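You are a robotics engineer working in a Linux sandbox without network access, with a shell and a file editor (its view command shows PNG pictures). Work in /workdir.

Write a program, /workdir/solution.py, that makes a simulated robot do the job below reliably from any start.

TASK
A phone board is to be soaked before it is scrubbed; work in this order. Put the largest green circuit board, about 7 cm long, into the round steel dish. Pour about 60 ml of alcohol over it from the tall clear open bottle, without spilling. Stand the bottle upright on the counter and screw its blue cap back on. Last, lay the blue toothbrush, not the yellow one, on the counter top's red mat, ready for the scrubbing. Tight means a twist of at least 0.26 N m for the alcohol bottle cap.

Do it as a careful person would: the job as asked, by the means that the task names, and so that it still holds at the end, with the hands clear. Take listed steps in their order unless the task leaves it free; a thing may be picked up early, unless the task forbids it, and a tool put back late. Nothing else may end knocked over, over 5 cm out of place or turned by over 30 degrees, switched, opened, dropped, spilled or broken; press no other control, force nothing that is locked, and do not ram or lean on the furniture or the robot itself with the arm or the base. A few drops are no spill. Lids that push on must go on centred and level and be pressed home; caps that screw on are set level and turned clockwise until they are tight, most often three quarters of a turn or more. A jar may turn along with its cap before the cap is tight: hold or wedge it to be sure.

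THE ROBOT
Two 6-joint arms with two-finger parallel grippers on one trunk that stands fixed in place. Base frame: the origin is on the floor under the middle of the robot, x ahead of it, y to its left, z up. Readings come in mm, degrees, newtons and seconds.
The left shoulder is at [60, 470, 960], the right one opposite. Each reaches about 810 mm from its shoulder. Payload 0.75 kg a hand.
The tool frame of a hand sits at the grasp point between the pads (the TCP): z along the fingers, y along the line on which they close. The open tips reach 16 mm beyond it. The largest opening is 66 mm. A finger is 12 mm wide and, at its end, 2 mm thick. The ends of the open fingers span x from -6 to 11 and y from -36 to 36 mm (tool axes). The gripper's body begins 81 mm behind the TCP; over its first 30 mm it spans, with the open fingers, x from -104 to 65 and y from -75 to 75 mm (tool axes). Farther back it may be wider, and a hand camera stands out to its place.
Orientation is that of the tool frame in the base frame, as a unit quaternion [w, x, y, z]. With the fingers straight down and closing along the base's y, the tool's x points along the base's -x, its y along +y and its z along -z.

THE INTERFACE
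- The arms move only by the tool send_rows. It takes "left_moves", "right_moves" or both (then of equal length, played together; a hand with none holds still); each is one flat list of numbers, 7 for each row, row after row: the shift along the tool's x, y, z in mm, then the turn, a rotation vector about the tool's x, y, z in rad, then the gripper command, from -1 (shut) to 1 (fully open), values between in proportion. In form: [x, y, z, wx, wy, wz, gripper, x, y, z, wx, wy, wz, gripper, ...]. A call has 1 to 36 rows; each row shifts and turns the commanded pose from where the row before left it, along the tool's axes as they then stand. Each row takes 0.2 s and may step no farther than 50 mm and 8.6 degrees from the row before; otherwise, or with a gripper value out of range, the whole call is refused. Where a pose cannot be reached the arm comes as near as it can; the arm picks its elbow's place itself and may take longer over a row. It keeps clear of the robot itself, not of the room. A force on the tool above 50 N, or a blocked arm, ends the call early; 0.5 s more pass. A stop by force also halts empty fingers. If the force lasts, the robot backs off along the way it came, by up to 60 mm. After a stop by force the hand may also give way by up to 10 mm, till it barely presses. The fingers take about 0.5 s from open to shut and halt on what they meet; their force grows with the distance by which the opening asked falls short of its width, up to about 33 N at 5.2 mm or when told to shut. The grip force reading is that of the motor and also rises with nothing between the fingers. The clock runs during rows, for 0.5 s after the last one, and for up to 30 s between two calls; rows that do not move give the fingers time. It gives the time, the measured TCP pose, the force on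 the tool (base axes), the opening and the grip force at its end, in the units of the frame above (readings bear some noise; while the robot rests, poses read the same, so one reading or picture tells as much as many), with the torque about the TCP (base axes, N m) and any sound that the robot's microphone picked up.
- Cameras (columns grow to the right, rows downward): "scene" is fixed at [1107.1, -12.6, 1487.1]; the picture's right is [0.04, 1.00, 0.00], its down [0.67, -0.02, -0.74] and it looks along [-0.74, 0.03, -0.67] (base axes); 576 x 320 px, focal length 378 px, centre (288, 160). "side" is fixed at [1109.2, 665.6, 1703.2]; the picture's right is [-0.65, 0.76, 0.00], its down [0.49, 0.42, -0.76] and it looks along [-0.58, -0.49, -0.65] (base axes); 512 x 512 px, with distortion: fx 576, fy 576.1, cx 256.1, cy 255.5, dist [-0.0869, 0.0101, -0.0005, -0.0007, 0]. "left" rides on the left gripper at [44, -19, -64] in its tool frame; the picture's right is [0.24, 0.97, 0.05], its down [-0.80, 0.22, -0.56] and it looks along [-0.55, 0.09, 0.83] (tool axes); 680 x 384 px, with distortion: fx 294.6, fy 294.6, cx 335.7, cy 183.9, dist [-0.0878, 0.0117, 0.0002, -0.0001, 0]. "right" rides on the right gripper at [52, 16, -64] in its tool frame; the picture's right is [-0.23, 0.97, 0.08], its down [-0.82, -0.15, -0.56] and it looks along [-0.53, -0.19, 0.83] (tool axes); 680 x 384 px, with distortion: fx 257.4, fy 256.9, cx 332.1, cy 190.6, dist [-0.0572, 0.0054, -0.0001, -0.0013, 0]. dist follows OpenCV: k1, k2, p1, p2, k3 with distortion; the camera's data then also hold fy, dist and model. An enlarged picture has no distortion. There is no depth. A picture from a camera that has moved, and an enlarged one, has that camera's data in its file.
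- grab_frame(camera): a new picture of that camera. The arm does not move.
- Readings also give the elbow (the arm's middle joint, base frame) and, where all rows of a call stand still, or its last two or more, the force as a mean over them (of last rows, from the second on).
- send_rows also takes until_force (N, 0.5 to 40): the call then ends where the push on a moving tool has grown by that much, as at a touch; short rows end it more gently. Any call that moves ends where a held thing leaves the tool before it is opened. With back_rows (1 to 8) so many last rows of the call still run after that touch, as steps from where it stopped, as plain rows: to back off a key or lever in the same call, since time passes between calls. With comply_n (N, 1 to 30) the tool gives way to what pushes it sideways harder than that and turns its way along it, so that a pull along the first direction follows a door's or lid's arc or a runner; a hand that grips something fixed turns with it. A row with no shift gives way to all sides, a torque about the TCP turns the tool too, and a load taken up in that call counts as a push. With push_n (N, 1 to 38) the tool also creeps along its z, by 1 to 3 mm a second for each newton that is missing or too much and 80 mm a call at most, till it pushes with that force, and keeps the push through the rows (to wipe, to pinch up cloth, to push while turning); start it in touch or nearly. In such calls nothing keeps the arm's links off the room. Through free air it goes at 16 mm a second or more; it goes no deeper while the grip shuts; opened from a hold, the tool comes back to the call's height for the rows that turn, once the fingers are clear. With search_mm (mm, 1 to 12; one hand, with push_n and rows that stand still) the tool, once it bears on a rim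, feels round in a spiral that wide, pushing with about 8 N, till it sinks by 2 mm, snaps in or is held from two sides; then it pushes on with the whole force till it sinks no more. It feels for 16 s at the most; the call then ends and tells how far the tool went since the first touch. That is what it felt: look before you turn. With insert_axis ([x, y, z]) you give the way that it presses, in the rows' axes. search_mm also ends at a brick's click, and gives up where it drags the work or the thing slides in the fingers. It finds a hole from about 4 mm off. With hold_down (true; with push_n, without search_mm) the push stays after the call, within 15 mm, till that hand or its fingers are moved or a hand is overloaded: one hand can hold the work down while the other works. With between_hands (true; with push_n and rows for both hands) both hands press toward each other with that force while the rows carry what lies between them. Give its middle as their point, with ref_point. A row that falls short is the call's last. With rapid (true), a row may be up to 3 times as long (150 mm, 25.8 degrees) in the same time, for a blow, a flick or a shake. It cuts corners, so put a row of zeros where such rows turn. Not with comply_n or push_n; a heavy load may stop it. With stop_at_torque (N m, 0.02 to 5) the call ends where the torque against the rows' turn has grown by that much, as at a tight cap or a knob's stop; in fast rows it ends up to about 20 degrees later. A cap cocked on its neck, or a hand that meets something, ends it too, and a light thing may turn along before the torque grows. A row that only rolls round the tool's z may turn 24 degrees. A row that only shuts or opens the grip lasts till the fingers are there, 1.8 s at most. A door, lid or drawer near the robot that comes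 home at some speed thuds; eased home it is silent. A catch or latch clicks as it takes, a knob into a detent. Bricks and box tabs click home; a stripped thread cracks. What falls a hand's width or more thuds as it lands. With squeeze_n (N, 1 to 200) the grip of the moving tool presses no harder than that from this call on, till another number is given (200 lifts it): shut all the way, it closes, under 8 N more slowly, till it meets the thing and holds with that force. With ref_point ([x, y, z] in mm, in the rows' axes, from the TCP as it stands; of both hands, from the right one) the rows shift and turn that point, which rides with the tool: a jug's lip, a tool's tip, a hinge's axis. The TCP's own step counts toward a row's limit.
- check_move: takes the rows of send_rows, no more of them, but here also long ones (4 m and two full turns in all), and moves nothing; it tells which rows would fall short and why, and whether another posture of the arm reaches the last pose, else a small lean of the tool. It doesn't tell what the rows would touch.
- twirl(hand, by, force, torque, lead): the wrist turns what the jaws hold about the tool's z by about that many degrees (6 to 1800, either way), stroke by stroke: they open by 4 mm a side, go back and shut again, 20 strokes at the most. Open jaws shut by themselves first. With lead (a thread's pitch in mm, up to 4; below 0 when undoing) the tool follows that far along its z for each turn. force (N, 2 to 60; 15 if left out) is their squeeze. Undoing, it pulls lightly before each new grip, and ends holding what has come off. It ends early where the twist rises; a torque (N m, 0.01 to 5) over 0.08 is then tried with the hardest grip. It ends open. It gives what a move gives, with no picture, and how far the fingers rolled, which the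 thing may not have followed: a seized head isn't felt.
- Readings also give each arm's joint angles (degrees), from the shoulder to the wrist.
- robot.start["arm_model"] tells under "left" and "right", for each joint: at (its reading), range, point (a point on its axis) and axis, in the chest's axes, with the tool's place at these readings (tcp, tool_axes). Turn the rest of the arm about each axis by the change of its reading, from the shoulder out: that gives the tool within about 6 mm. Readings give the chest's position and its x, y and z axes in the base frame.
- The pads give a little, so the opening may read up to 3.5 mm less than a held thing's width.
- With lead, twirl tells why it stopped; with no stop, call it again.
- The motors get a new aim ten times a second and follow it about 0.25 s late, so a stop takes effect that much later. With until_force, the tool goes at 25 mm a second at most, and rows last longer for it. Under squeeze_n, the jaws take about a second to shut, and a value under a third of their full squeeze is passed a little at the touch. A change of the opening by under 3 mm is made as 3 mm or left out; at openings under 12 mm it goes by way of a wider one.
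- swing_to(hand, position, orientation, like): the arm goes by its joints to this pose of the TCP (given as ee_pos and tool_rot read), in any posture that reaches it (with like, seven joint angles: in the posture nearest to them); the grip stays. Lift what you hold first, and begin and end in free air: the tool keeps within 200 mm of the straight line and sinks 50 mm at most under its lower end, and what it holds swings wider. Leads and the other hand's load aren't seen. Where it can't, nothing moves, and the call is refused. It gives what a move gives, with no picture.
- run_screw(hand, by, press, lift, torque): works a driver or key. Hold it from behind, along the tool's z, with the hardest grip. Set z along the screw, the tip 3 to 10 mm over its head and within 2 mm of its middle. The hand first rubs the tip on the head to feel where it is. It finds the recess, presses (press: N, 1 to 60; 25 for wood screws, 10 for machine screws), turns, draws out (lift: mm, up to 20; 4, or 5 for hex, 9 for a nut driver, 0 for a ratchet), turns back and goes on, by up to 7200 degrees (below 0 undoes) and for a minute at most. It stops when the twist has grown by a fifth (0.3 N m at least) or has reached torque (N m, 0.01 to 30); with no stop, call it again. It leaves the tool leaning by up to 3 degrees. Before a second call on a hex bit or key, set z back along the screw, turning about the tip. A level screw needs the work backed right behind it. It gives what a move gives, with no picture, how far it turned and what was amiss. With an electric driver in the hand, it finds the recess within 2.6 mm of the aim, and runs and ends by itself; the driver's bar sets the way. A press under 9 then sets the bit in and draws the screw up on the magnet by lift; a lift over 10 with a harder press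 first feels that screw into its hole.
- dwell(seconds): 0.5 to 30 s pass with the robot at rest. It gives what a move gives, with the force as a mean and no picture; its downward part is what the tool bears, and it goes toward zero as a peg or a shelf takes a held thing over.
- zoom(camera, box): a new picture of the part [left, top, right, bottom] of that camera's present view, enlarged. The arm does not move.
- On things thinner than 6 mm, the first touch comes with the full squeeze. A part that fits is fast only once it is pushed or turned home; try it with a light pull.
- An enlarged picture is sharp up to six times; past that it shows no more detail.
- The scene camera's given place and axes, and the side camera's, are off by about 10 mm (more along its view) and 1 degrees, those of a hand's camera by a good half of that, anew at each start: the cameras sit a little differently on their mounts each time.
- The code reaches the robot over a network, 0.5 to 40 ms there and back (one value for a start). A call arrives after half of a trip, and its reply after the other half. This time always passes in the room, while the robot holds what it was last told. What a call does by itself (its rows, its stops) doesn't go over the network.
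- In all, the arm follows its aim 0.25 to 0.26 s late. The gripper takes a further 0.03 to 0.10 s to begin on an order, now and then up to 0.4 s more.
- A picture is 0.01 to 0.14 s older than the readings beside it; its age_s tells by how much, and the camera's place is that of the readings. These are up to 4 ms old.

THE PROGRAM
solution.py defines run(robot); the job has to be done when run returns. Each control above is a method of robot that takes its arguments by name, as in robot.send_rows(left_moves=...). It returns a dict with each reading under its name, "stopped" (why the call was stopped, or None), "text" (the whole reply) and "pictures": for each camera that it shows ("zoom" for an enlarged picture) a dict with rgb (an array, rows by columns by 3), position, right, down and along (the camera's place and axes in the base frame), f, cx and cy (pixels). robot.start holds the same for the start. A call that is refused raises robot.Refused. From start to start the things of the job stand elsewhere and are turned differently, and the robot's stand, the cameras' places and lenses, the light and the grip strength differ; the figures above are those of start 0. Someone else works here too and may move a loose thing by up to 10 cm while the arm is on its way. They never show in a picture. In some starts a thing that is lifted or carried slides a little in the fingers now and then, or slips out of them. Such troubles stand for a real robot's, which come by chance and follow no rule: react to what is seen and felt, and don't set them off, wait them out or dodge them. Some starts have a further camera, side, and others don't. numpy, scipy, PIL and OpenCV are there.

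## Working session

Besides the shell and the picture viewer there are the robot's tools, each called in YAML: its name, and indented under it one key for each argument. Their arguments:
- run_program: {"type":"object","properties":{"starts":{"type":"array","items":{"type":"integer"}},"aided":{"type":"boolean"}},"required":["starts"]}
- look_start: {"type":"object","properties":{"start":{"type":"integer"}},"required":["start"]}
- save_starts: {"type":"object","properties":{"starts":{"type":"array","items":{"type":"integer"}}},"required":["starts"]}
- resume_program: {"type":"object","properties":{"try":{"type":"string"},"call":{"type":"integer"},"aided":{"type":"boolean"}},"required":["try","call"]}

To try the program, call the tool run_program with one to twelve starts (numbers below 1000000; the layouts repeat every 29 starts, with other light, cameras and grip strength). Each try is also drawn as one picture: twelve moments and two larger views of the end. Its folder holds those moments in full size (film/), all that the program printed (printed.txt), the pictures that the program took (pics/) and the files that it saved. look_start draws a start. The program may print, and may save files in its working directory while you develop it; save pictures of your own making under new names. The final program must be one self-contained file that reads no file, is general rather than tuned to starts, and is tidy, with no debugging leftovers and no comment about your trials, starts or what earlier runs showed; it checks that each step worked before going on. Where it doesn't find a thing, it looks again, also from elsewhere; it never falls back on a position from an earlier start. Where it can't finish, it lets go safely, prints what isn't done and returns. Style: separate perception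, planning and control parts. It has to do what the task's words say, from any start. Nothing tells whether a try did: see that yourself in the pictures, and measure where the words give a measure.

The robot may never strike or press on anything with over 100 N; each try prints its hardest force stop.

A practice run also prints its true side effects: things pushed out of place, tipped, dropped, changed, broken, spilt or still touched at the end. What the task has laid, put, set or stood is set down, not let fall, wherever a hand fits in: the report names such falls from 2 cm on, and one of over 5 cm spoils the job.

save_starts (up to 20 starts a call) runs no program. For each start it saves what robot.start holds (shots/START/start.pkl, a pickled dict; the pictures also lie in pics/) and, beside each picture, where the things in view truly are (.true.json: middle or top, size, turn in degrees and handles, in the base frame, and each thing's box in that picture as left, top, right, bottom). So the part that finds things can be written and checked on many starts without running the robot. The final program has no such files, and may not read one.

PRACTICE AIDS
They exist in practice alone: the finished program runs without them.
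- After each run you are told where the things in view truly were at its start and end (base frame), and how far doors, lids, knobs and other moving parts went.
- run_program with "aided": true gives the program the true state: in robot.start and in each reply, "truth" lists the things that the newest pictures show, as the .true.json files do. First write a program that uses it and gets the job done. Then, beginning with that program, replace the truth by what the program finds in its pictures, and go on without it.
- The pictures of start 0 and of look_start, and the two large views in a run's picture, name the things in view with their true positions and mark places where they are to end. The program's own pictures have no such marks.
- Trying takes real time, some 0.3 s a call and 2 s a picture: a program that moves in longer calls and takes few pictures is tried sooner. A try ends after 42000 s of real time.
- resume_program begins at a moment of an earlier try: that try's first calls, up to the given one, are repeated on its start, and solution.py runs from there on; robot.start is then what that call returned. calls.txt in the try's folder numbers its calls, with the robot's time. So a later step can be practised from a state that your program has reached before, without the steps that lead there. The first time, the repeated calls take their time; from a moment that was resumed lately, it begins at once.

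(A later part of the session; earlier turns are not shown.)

run_program:
  starts: [595,540,541,542,543,544,545,546,547,548]

```text
start 595: the program ran to its end; ended at 519 s after 282 calls; force stops 0; side effects: none; picture: runs/061_start595/film.png
truly, at the start (base frame, mm): donor board middle [473.0, 249.0, 782.0], turned -53.0 degrees; steel wash dish middle [394.0, -22.0, 801.0], turned -47.0 degrees; alcohol bottle middle [489.0, -159.0, 854.0], turned 66.0 degrees; repair counter top [704.0, 105.0, 780.0], turned 87.0 degrees; old toothbrush middle [472.0, -413.0, 787.0], turned -119.0 degrees; red heat mat top [617.0, -140.0, 782.0], turned 91.0 degrees; alcohol bottle cap middle [421.0, -173.0, 788.0], turned 57.0 degrees; black glue cap middle [622.0, 102.0, 791.0], turned -93.0 degrees; black glue tube middle [621.0, 62.0, 786.0], turned -93.0 degrees; clear glue cap middle [657.0, 100.0, 791.0], turned -93.0 degrees; clear glue tube middle [656.0, 60.0, 786.0], turned -93.0 degrees; hex screwdriver middle [696.0, 106.0, 834.0], turned 91.0 degrees; tripoint screwdriver middle [699.0, 83.0, 834.0], turned 91.0 degrees; cross screwdriver middle [698.0, 36.0, 834.0], turned 91.0 degrees; star screwdriver middle [700.0, 58.0, 834.0], turned 91.0 degrees; screwdriver block middle [698.0, 71.0, 800.0], turned 91.0 degrees
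truly, at the end (base frame, mm): donor board middle [403.0, -23.0, 786.0], turned 50.0 degrees; steel wash dish middle [394.0, -22.0, 801.0], turned -47.0 degrees; alcohol bottle middle [403.0, -170.0, 854.0], turned 62.0 degrees; repair counter top [704.0, 105.0, 780.0], turned 87.0 degrees; old toothbrush middle [615.0, -136.0, 789.0], turned -87.0 degrees; red heat mat top [619.0, -139.0, 782.0], turned 91.0 degrees; alcohol bottle cap middle [403.0, -170.0, 923.0], turned 109.0 degrees; dispenser dish middle [651.0, -361.0, 878.0], slid to -0.0 (shut 0.0, open 5.0); hot-air station plug middle [640.0, -453.0, 813.0], turned 87.0 degrees; alcohol dispenser middle [651.0, -361.0, 825.0], turned 55.0 degrees; sponge middle [603.0, -550.0, 796.0]; cell charger plug middle [671.0, 365.0, 813.0], turned 87.0 degrees; UV lamp plug middle [675.0, 453.0, 813.0], turned 87.0 degrees; screen warmer plug middle [667.0, 276.0, 813.0], turned 87.0 degrees; shield drawer middle [698.0, 545.0, 846.0], slid to 0.0 (shut 0.0, open 90.0)
truly, parts that move: dispenser dish slides from 0 (shut) to 5 (open) mm: -0 at the start, -0 to -0 on the way, -0 at the end; shield drawer slides from 0 (shut) to 90 (open) mm: 0 at the start, 0 to 0 on the way, 0 at the end; sim tray drawer slides from 0 (shut) to 90 (open) mm: 0 at the start, 0 to 0 on the way, 0 at the end
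Poured 57 ml.
Done.

start 540: the program ran to its end; ended at 441 s after 240 calls; force stops 0; side effects: none; picture: runs/061_start540/film.png
truly, at the start (base frame, mm): donor board middle [357.0, 161.0, 783.0], turned -128.0 degrees; steel wash dish middle [430.0, 68.0, 803.0], turned 3.0 degrees; alcohol bottle middle [482.0, -121.0, 855.0], turned 88.0 degrees; repair counter top [678.0, 128.0, 782.0], turned 94.0 degrees; old toothbrush middle [573.0, -284.0, 789.0], turned -89.0 degrees; red heat mat top [638.0, -110.0, 783.0], turned 98.0 degrees; alcohol bottle cap middle [429.0, -185.0, 789.0], turned 132.0 degrees; black glue cap middle [597.0, 114.0, 793.0], turned -86.0 degrees; black glue tube middle [600.0, 75.0, 788.0], turned -86.0 degrees
truly, at the end (base frame, mm): donor board middle [423.0, 71.0, 787.0], turned -131.0 degrees; steel wash dish middle [430.0, 68.0, 803.0], turned 3.0 degrees; alcohol bottle middle [394.0, -67.0, 855.0], turned 119.0 degrees; repair counter top [678.0, 128.0, 782.0], turned 94.0 degrees; old toothbrush middle [639.0, -109.0, 791.0], turned -80.0 degrees; red heat mat top [638.0, -110.0, 783.0], turned 98.0 degrees; alcohol bottle cap middle [394.0, -67.0, 925.0], turned 9.0 degrees; cell charger plug middle [614.0, 382.0, 814.0], turned 94.0 degrees; UV lamp plug middle [607.0, 470.0, 814.0], turned 94.0 degrees; screen warmer plug middle [621.0, 293.0, 814.0], turned 94.0 degrees; dispenser dish middle [687.0, -348.0, 880.0], slid to -0.0 (shut 0.0, open 5.0); sponge middle [616.0, -519.0, 798.0]; hot-air station plug middle [680.0, -433.0, 814.0], turned 94.0 degrees; alcohol dispenser middle [687.0, -348.0, 826.0], turned 52.0 degrees
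truly, parts that move: dispenser dish slides from 0 (shut) to 5 (open) mm: -0 at the start, -0 to -0 on the way, -0 at the end
Trouble: the board isn't where it was.
Poured 64 ml.
Done.

start 541: the program ran to its end; ended at 412 s after 223 calls; force stops 0; side effects: none; picture: runs/061_start541/film.png
truly, at the start (base frame, mm): donor board middle [374.0, 221.0, 781.0], turned -13.0 degrees; steel wash dish middle [457.0, 26.0, 800.0], turned -141.0 degrees; alcohol bottle middle [477.0, -84.0, 853.0], turned 176.0 degrees; repair counter top [634.0, 129.0, 779.0], turned 89.0 degrees; old toothbrush middle [354.0, -338.0, 786.0], turned -129.0 degrees; red heat mat top [580.0, -113.0, 781.0], turned 89.0 degrees; black glue cap middle [553.0, 128.0, 792.0], turned -91.0 degrees; black glue tube middle [552.0, 83.0, 786.0], turned -91.0 degrees; alcohol bottle cap middle [355.0, -176.0, 787.0], turned 126.0 degrees; clear glue cap middle [588.0, 127.0, 792.0], turned -91.0 degrees; hex screwdriver middle [631.0, 102.0, 831.0], turned 89.0 degrees; tripoint screwdriver middle [631.0, 83.0, 831.0], turned 89.0 degrees; clear glue tube middle [587.0, 82.0, 786.0], turned -91.0 degrees; star screwdriver middle [631.0, 61.0, 831.0], turned 89.0 degrees; cross screwdriver middle [631.0, 37.0, 831.0], turned 89.0 degrees; screwdriver block middle [632.0, 71.0, 799.0], turned 89.0 degrees
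truly, at the end (base frame, mm): donor board middle [465.0, 27.0, 785.0], turned 70.0 degrees; steel wash dish middle [457.0, 26.0, 800.0], turned -141.0 degrees; alcohol bottle middle [387.0, -66.0, 853.0], turned -162.0 degrees; repair counter top [634.0, 129.0, 779.0], turned 89.0 degrees; old toothbrush middle [579.0, -116.0, 788.0], turned -90.0 degrees; red heat mat top [580.0, -113.0, 781.0], turned 89.0 degrees; dispenser dish middle [607.0, -353.0, 878.0], slid to -0.0 (shut 0.0, open 5.0); hot-air station plug middle [589.0, -431.0, 812.0], turned 89.0 degrees; cell charger plug middle [592.0, 387.0, 812.0], turned 89.0 degrees; sponge middle [530.0, -519.0, 795.0]; UV lamp plug middle [593.0, 475.0, 812.0], turned 89.0 degrees; alcohol bottle cap middle [387.0, -66.0, 923.0], turned 39.0 degrees; screen warmer plug middle [592.0, 298.0, 812.0], turned 89.0 degrees; alcohol dispenser middle [607.0, -353.0, 824.0], turned 77.0 degrees; flux tub lid middle [629.0, -266.0, 809.0], turned 110.0 degrees; flux tub middle [629.0, -266.0, 795.0], turned 110.0 degrees
truly, parts that move: dispenser dish slides from 0 (shut) to 5 (open) mm: -0 at the start, -0 to -0 on the way, -0 at the end
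Poured 56 ml.
Done.

start 542: the program ran to its end; ended at 491 s after 265 calls; force stops 0; side effects: none; picture: runs/061_start542/film.png
truly, at the start (base frame, mm): donor board middle [288.0, 423.0, 783.0], turned -93.0 degrees; steel wash dish middle [405.0, 216.0, 803.0], turned 39.0 degrees; alcohol bottle middle [366.0, 4.0, 856.0], turned 177.0 degrees; repair counter top [623.0, 229.0, 782.0], turned 96.0 degrees; old toothbrush middle [445.0, -275.0, 789.0], turned -165.0 degrees; red heat mat top [588.0, -11.0, 784.0], turned 94.0 degrees; alcohol bottle cap middle [367.0, -91.0, 790.0], turned 53.0 degrees; black glue cap middle [542.0, 216.0, 794.0], turned -84.0 degrees; black glue tube middle [547.0, 174.0, 788.0], turned -84.0 degrees; clear glue cap middle [577.0, 219.0, 794.0], turned -84.0 degrees; hex screwdriver middle [623.0, 200.0, 831.0], turned 96.0 degrees; clear glue tube middle [581.0, 177.0, 788.0], turned -84.0 degrees; tripoint screwdriver middle [627.0, 182.0, 831.0], turned 96.0 degrees; star screwdriver middle [630.0, 160.0, 831.0], turned 96.0 degrees; cross screwdriver middle [629.0, 139.0, 831.0], turned 96.0 degrees; screen warmer plug middle [562.0, 392.0, 815.0], turned 96.0 degrees
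truly, at the end (base frame, mm): donor board middle [396.0, 213.0, 787.0], turned -91.0 degrees; steel wash dish middle [405.0, 216.0, 803.0], turned 40.0 degrees; alcohol bottle middle [360.0, -195.0, 856.0], turned 171.0 degrees; repair counter top [623.0, 229.0, 782.0], turned 96.0 degrees; old toothbrush middle [585.0, -8.0, 791.0], turned 93.0 degrees; red heat mat top [588.0, -11.0, 784.0], turned 94.0 degrees; alcohol bottle cap middle [360.0, -195.0, 925.0], turned -78.0 degrees; screen warmer plug middle [562.0, 392.0, 815.0], turned 96.0 degrees; cell charger plug middle [553.0, 481.0, 815.0], turned 96.0 degrees; UV lamp plug middle [544.0, 569.0, 815.0], turned 96.0 degrees; sponge middle [583.0, -440.0, 798.0]; dispenser dish middle [649.0, -252.0, 880.0], slid to -0.0 (shut 0.0, open 5.0); hot-air station plug middle [640.0, -332.0, 815.0], turned 96.0 degrees; black glue cap middle [542.0, 216.0, 794.0], turned -84.0 degrees; cell charger cord middle [626.0, 501.0, 802.0]; clear glue cap middle [577.0, 219.0, 794.0], turned -84.0 degrees
truly, parts that move: dispenser dish slides from 0 (shut) to 5 (open) mm: -0 at the start, -0 to -0 on the way, -0 at the end; sprung contact pins slides from 0 (shut) to 3 (open) mm: -0 at the start, -0 to -0 on the way, -0 at the end
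Trouble: the left hand missed the board.
Trouble: the board isn't where it was.
Poured 60 ml.
Done.

start 543: the program ran to its end; ended at 409 s after 229 calls; force stops 0; side effects: none; picture: runs/061_start543/film.png
truly, at the start (base frame, mm): donor board middle [410.0, 194.0, 776.0], turned 96.0 degrees; steel wash dish middle [454.0, 71.0, 796.0], turned 65.0 degrees; alcohol bottle middle [317.0, -79.0, 848.0], turned 29.0 degrees; repair counter top [623.0, 127.0, 775.0], turned 90.0 degrees; old toothbrush middle [400.0, -235.0, 782.0], turned -93.0 degrees; red heat mat top [573.0, -116.0, 776.0], turned 90.0 degrees; alcohol bottle cap middle [347.0, -180.0, 782.0], turned 83.0 degrees; black glue cap middle [542.0, 124.0, 787.0], turned -90.0 degrees; black glue tube middle [542.0, 79.0, 782.0], turned -90.0 degrees; hex screwdriver middle [620.0, 103.0, 831.0], turned 90.0 degrees; clear glue cap middle [577.0, 124.0, 787.0], turned -90.0 degrees; tripoint screwdriver middle [623.0, 82.0, 831.0], turned 90.0 degrees; screen warmer plug middle [577.0, 296.0, 807.0], turned 90.0 degrees; star screwdriver middle [624.0, 59.0, 831.0], turned 90.0 degrees; clear glue tube middle [577.0, 80.0, 782.0], turned -90.0 degrees; cross screwdriver middle [621.0, 34.0, 831.0], turned 90.0 degrees
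truly, at the end (base frame, mm): donor board middle [461.0, 73.0, 780.0], turned 99.0 degrees; steel wash dish middle [454.0, 71.0, 796.0], turned 65.0 degrees; alcohol bottle middle [327.0, -53.0, 848.0], turned 20.0 degrees; repair counter top [623.0, 127.0, 775.0], turned 90.0 degrees; old toothbrush middle [571.0, -115.0, 784.0], turned -88.0 degrees; red heat mat top [573.0, -116.0, 776.0], turned 90.0 degrees; dispenser dish middle [593.0, -347.0, 873.0], slid to -0.0 (shut 0.0, open 5.0); earpiece drawer middle [595.0, 566.0, 938.0], slid to 0.0 (shut 0.0, open 90.0); cell charger plug middle [577.0, 385.0, 807.0], turned 90.0 degrees; motor drawer middle [595.0, 566.0, 889.0], slid to 0.0 (shut 0.0, open 90.0); UV lamp plug middle [576.0, 473.0, 807.0], turned 90.0 degrees; hot-air station plug middle [588.0, -433.0, 807.0], turned 90.0 degrees; sponge middle [512.0, -537.0, 791.0]; screen warmer plug middle [577.0, 296.0, 807.0], turned 90.0 degrees; alcohol dispenser middle [593.0, -347.0, 819.0], turned 120.0 degrees; ringer drawer middle [594.0, 647.0, 938.0], slid to 0.0 (shut 0.0, open 90.0)
truly, parts that move: earpiece drawer slides from 0 (shut) to 90 (open) mm: 0 at the start, 0 to 0 on the way, 0 at the end; motor drawer slides from 0 (shut) to 90 (open) mm: 0 at the start, 0 to 0 on the way, 0 at the end; ringer drawer slides from 0 (shut) to 90 (open) mm: 0 at the start, 0 to 0 on the way, 0 at the end; shield drawer slides from 0 (shut) to 90 (open) mm: 0 at the start, 0 to 0 on the way, 0 at the end; dispenser dish slides from 0 (shut) to 5 (open) mm: -0 at the start, -0 to -0 on the way, -0 at the end; usb drawer slides from 0 (shut) to 90 (open) mm: 0 at the start, 0 to 0 on the way, 0 at the end; sim tray drawer slides from 0 (shut) to 90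 (open) mm: 0 at the start, 0 to 0 on the way, 0 at the end
Poured 57 ml.
Done.

start 544: the program ran to its end; ended at 424 s after 236 calls; force stops 0; side effects: none; picture: runs/061_start544/film.png
truly, at the start (base frame, mm): donor board middle [360.0, 270.0, 778.0], turned 45.0 degrees; steel wash dish middle [419.0, 115.0, 797.0], turned 62.0 degrees; alcohol bottle middle [409.0, -97.0, 850.0], turned 87.0 degrees; repair counter top [655.0, 93.0, 776.0], turned 88.0 degrees; old toothbrush middle [405.0, -370.0, 783.0], turned -180.0 degrees; red heat mat top [580.0, -148.0, 778.0], turned 93.0 degrees; alcohol bottle cap middle [366.0, -184.0, 784.0], turned 62.0 degrees; black glue cap middle [573.0, 94.0, 789.0], turned -92.0 degrees; black glue tube middle [571.0, 49.0, 784.0], turned -92.0 degrees; dispenser dish middle [607.0, -378.0, 875.0], slid to -0.0 (shut 0.0, open 5.0); clear glue cap middle [608.0, 92.0, 789.0], turned -92.0 degrees; clear glue tube middle [606.0, 48.0, 784.0], turned -92.0 degrees; hex screwdriver middle [651.0, 66.0, 829.0], turned 88.0 degrees; tripoint screwdriver middle [653.0, 47.0, 828.0], turned 88.0 degrees; star screwdriver middle [652.0, 23.0, 829.0], turned 88.0 degrees; cross screwdriver middle [650.0, 1.0, 829.0], turned 88.0 degrees
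truly, at the end (base frame, mm): donor board middle [427.0, 111.0, 782.0], turned 47.0 degrees; steel wash dish middle [419.0, 115.0, 797.0], turned 62.0 degrees; alcohol bottle middle [345.0, -58.0, 850.0], turned 52.0 degrees; repair counter top [655.0, 93.0, 776.0], turned 88.0 degrees; old toothbrush middle [574.0, -150.0, 785.0], turned -88.0 degrees; red heat mat top [579.0, -148.0, 778.0], turned 93.0 degrees; dispenser dish middle [607.0, -378.0, 875.0], slid to -0.0 (shut 0.0, open 5.0); sponge middle [504.0, -546.0, 793.0]; hot-air station plug middle [593.0, -465.0, 809.0], turned 88.0 degrees; alcohol bottle cap middle [345.0, -58.0, 920.0], turned -76.0 degrees; alcohol dispenser middle [607.0, -378.0, 821.0], turned 111.0 degrees; cell charger plug middle [620.0, 352.0, 809.0], turned 88.0 degrees; UV lamp plug middle [624.0, 440.0, 809.0], turned 88.0 degrees; screen warmer plug middle [617.0, 264.0, 809.0], turned 88.0 degrees; flux tub lid middle [645.0, -303.0, 806.0], turned 88.0 degrees; flux tub middle [645.0, -303.0, 792.0], turned 88.0 degrees
truly, parts that move: dispenser dish slides from 0 (shut) to 5 (open) mm: -0 at the start, -0 to -0 on the way, -0 at the end; motor drawer slides from 0 (shut) to 90 (open) mm: 0 at the start, 0 to 0 on the way, 0 at the end; shield drawer slides from 0 (shut) to 90 (open) mm: 0 at the start, 0 to 0 on the way, 0 at the end
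Poured 59 ml.
Done.

start 545: the program ran to its end; ended at 437 s after 237 calls; force stops 0; side effects: none; picture: runs/061_start545/film.png
truly, at the start (base frame, mm): donor board middle [344.0, 252.0, 783.0], turned -83.0 degrees; steel wash dish middle [398.0, 111.0, 802.0], turned 92.0 degrees; alcohol bottle middle [461.0, -190.0, 855.0], turned 82.0 degrees; repair counter top [655.0, 78.0, 781.0], turned 84.0 degrees; old toothbrush middle [351.0, -374.0, 788.0], turned -169.0 degrees; red heat mat top [578.0, -159.0, 783.0], turned 84.0 degrees; alcohol bottle cap middle [336.0, -189.0, 789.0], turned 84.0 degrees; black glue cap middle [573.0, 79.0, 792.0], turned -96.0 degrees; black glue tube middle [569.0, 39.0, 787.0], turned -96.0 degrees; clear glue cap middle [608.0, 76.0, 792.0], turned -96.0 degrees; hex screwdriver middle [649.0, 53.0, 835.0], turned 84.0 degrees; clear glue tube middle [604.0, 36.0, 787.0], turned -96.0 degrees; tripoint screwdriver middle [650.0, 32.0, 835.0], turned 84.0 degrees; star screwdriver middle [647.0, 8.0, 835.0], turned 84.0 degrees; cross screwdriver middle [642.0, -15.0, 835.0], turned 84.0 degrees; screwdriver block middle [647.0, 20.0, 801.0], turned 84.0 degrees
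truly, at the end (base frame, mm): donor board middle [392.0, 105.0, 787.0], turned -79.0 degrees; steel wash dish middle [398.0, 111.0, 802.0], turned 92.0 degrees; alcohol bottle middle [339.0, -68.0, 855.0], turned 112.0 degrees; repair counter top [655.0, 78.0, 781.0], turned 84.0 degrees; old toothbrush middle [576.0, -156.0, 790.0], turned -96.0 degrees; red heat mat top [578.0, -159.0, 783.0], turned 84.0 degrees; dispenser dish middle [587.0, -396.0, 879.0], slid to -0.0 (shut 0.0, open 5.0); hot-air station plug middle [560.0, -476.0, 814.0], turned 84.0 degrees; alcohol dispenser middle [587.0, -396.0, 826.0], turned 108.0 degrees; alcohol bottle cap middle [339.0, -68.0, 924.0], turned -15.0 degrees; sponge middle [525.0, -594.0, 797.0]; cell charger plug middle [636.0, 339.0, 814.0], turned 84.0 degrees; flux tub lid middle [621.0, -317.0, 811.0], turned 84.0 degrees; UV lamp plug middle [645.0, 427.0, 814.0], turned 84.0 degrees; flux tub middle [621.0, -317.0, 797.0], turned 84.0 degrees; screen warmer plug middle [627.0, 250.0, 814.0], turned 84.0 degrees
truly, parts that move: dispenser dish slides from 0 (shut) to 5 (open) mm: -0 at the start, -0 to -0 on the way, -0 at the end; earpiece drawer slides from 0 (shut) to 90 (open) mm: -0 at the start, -0 to -0 on the way, -0 at the end
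Poured 60 ml.
Trouble: the brush isn't where it was.
Done.

start 546: the program ran to its end; ended at 425 s after 226 calls; force stops 0; side effects: none; picture: runs/061_start546/film.png
truly, at the start (base frame, mm): donor board middle [309.0, 333.0, 778.0], turned 129.0 degrees; steel wash dish middle [449.0, 157.0, 797.0], turned 69.0 degrees; alcohol bottle middle [382.0, -96.0, 850.0], turned -26.0 degrees; repair counter top [630.0, 99.0, 776.0], turned 93.0 degrees; old toothbrush middle [488.0, -295.0, 783.0], turned 71.0 degrees; red heat mat top [585.0, -143.0, 778.0], turned 92.0 degrees; alcohol bottle cap middle [371.0, -206.0, 784.0], turned 136.0 degrees; black glue cap middle [549.0, 91.0, 789.0], turned -87.0 degrees; black glue tube middle [551.0, 48.0, 783.0], turned -87.0 degrees; clear glue cap middle [584.0, 92.0, 789.0], turned -87.0 degrees; hex screwdriver middle [629.0, 73.0, 829.0], turned 93.0 degrees; clear glue tube middle [586.0, 50.0, 783.0], turned -87.0 degrees; tripoint screwdriver middle [632.0, 53.0, 829.0], turned 93.0 degrees; star screwdriver middle [631.0, 31.0, 829.0], turned 93.0 degrees; dispenser dish middle [629.0, -373.0, 875.0], slid to -0.0 (shut 0.0, open 5.0); screen warmer plug middle [577.0, 266.0, 809.0], turned 93.0 degrees
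truly, at the end (base frame, mm): donor board middle [454.0, 163.0, 782.0], turned 129.0 degrees; steel wash dish middle [449.0, 157.0, 797.0], turned 69.0 degrees; alcohol bottle middle [351.0, -82.0, 850.0], turned -16.0 degrees; repair counter top [630.0, 99.0, 776.0], turned 93.0 degrees; old toothbrush middle [583.0, -144.0, 785.0], turned -87.0 degrees; red heat mat top [585.0, -143.0, 778.0], turned 92.0 degrees; earpiece drawer middle [583.0, 536.0, 940.0], slid to 0.0 (shut 0.0, open 90.0); motor drawer middle [583.0, 536.0, 891.0], slid to 0.0 (shut 0.0, open 90.0); UV lamp plug middle [568.0, 442.0, 809.0], turned 93.0 degrees; ringer drawer middle [579.0, 617.0, 940.0], slid to 0.0 (shut 0.0, open 90.0); cell charger plug middle [573.0, 355.0, 809.0], turned 93.0 degrees; alcohol bottle cap middle [351.0, -82.0, 920.0], turned 7.0 degrees; dispenser dish middle [629.0, -373.0, 875.0], slid to -0.0 (shut 0.0, open 5.0); screen warmer plug middle [577.0, 266.0, 809.0], turned 93.0 degrees; hot-air station plug middle [619.0, -462.0, 809.0], turned 93.0 degrees; alcohol dispenser middle [629.0, -373.0, 821.0], turned 109.0 degrees
truly, parts that move: dispenser dish slides from 0 (shut) to 5 (open) mm: -0 at the start, -0 to -0 on the way, -0 at the end; earpiece drawer slides from 0 (shut) to 90 (open) mm: 0 at the start, 0 to 0 on the way, 0 at the end; motor drawer slides from 0 (shut) to 90 (open) mm: 0 at the start, 0 to 0 on the way, 0 at the end; ringer drawer slides from 0 (shut) to 90 (open) mm: 0 at the start, 0 to 0 on the way, 0 at the end
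Poured 59 ml.
Done.

start 547: the program ran to its end; ended at 407 s after 222 calls; force stops 0; side effects: none; picture: runs/061_start547/film.png
truly, at the start (base frame, mm): donor board middle [341.0, 159.0, 772.0], turned 1.0 degrees; steel wash dish middle [461.0, 70.0, 791.0], turned -154.0 degrees; alcohol bottle middle [479.0, -187.0, 844.0], turned -99.0 degrees; repair counter top [657.0, 98.0, 770.0], turned 91.0 degrees; old toothbrush middle [500.0, -416.0, 777.0], turned -65.0 degrees; red heat mat top [604.0, -147.0, 772.0], turned 95.0 degrees; dispenser dish middle [636.0, -369.0, 868.0], slid to -0.0 (shut 0.0, open 5.0); alcohol bottle cap middle [396.0, -206.0, 778.0], turned 81.0 degrees; alcohol dispenser middle [636.0, -369.0, 815.0], turned 101.0 degrees; hot-air station plug middle [630.0, -463.0, 803.0], turned 91.0 degrees; black glue cap middle [576.0, 92.0, 782.0], turned -89.0 degrees; black glue tube middle [577.0, 49.0, 777.0], turned -89.0 degrees; flux tub lid middle [672.0, -298.0, 800.0], turned 91.0 degrees; clear glue cap middle [611.0, 93.0, 782.0], turned -89.0 degrees; clear glue tube middle [612.0, 50.0, 777.0], turned -89.0 degrees; hex screwdriver middle [653.0, 89.0, 822.0], turned 93.0 degrees
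truly, at the end (base frame, mm): donor board middle [470.0, 68.0, 776.0], turned 40.0 degrees; steel wash dish middle [461.0, 70.0, 791.0], turned -154.0 degrees; alcohol bottle middle [366.0, -94.0, 844.0], turned -87.0 degrees; repair counter top [657.0, 98.0, 770.0], turned 91.0 degrees; old toothbrush middle [606.0, -148.0, 779.0], turned 96.0 degrees; red heat mat top [604.0, -147.0, 772.0], turned 95.0 degrees; earpiece drawer middle [622.0, 536.0, 934.0], slid to -0.0 (shut 0.0, open 90.0); alcohol bottle cap middle [366.0, -94.0, 913.0], turned -42.0 degrees; dispenser dish middle [636.0, -369.0, 868.0], slid to -0.0 (shut 0.0, open 5.0); UV lamp plug middle [605.0, 443.0, 803.0], turned 91.0 degrees; cell charger plug middle [607.0, 355.0, 803.0], turned 91.0 degrees; screen warmer plug middle [609.0, 266.0, 803.0], turned 91.0 degrees; hot-air station plug middle [630.0, -463.0, 803.0], turned 91.0 degrees; alcohol dispenser middle [636.0, -369.0, 815.0], turned 101.0 degrees; sponge middle [591.0, -568.0, 786.0]
truly, parts that move: dispenser dish slides from 0 (shut) to 5 (open) mm: -0 at the start, -0 to -0 on the way, -0 at the end; earpiece drawer slides from 0 (shut) to 90 (open) mm: -0 at the start, -0 to -0 on the way, -0 at the end; motor drawer slides from 0 (shut) to 90 (open) mm: 0 at the start, 0 to 0 on the way, 0 at the end
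Poured 54 ml.
Done.

start 548: the program ran to its end; ended at 429 s after 230 calls; force stops 0; side effects: none; picture: runs/061_start548/film.png
truly, at the start (base frame, mm): donor board middle [312.0, 278.0, 779.0], turned 61.0 degrees; steel wash dish middle [356.0, 61.0, 798.0], turned -42.0 degrees; alcohol bottle middle [460.0, -96.0, 851.0], turned 151.0 degrees; repair counter top [657.0, 147.0, 777.0], turned 92.0 degrees; old toothbrush middle [386.0, -282.0, 784.0], turned -129.0 degrees; red heat mat top [601.0, -103.0, 779.0], turned 100.0 degrees; alcohol bottle cap middle [379.0, -158.0, 785.0], turned 42.0 degrees; black glue cap middle [576.0, 136.0, 788.0], turned -88.0 degrees; dispenser dish middle [643.0, -326.0, 875.0], slid to -0.0 (shut 0.0, open 5.0); black glue tube middle [577.0, 97.0, 783.0], turned -88.0 degrees; toothbrush middle [662.0, -93.0, 786.0], turned 101.0 degrees; clear glue cap middle [611.0, 137.0, 788.0], turned -88.0 degrees; clear glue tube middle [612.0, 98.0, 783.0], turned -88.0 degrees; alcohol dispenser middle [643.0, -326.0, 822.0], turned 140.0 degrees; hex screwdriver middle [655.0, 123.0, 834.0], turned 92.0 degrees; star screwdriver middle [657.0, 77.0, 834.0], turned 92.0 degrees
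truly, at the end (base frame, mm): donor board middle [365.0, 62.0, 783.0], turned 60.0 degrees; steel wash dish middle [356.0, 61.0, 798.0], turned -42.0 degrees; alcohol bottle middle [435.0, -64.0, 851.0], turned 161.0 degrees; repair counter top [657.0, 147.0, 777.0], turned 92.0 degrees; old toothbrush middle [600.0, -106.0, 786.0], turned -77.0 degrees; red heat mat top [601.0, -103.0, 779.0], turned 100.0 degrees; earpiece drawer middle [614.0, 584.0, 941.0], slid to 0.0 (shut 0.0, open 90.0); cell charger plug middle [602.0, 403.0, 810.0], turned 92.0 degrees; dispenser dish middle [643.0, -326.0, 875.0], slid to -0.0 (shut 0.0, open 5.0); UV lamp plug middle [599.0, 491.0, 810.0], turned 92.0 degrees; motor drawer middle [614.0, 584.0, 892.0], slid to 0.0 (shut 0.0, open 90.0); alcohol bottle cap middle [435.0, -64.0, 920.0], turned -44.0 degrees; screen warmer plug middle [606.0, 314.0, 810.0], turned 92.0 degrees; hot-air station plug middle [640.0, -414.0, 810.0], turned 92.0 degrees; ringer drawer middle [611.0, 665.0, 941.0], slid to 0.0 (shut 0.0, open 90.0); sponge middle [591.0, -527.0, 793.0]
truly, parts that move: dispenser dish slides from 0 (shut) to 5 (open) mm: -0 at the start, -0 to -0 on the way, -0 at the end; earpiece drawer slides from 0 (shut) to 90 (open) mm: 0 at the start, 0 to 0 on the way, 0 at the end; motor drawer slides from 0 (shut) to 90 (open) mm: 0 at the start, 0 to 0 on the way, 0 at the end; ringer drawer slides from 0 (shut) to 90 (open) mm: 0 at the start, 0 to 0 on the way, 0 at the end; shield drawer slides from 0 (shut) to 90 (open) mm: 0 at the start, 0 to 0 on the way, 0 at the end; sim tray drawer slides from 0 (shut) to 90 (open) mm: 0 at the start, 0 to 0 on the way, 0 at the end
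Poured 61 ml.
Done.
```

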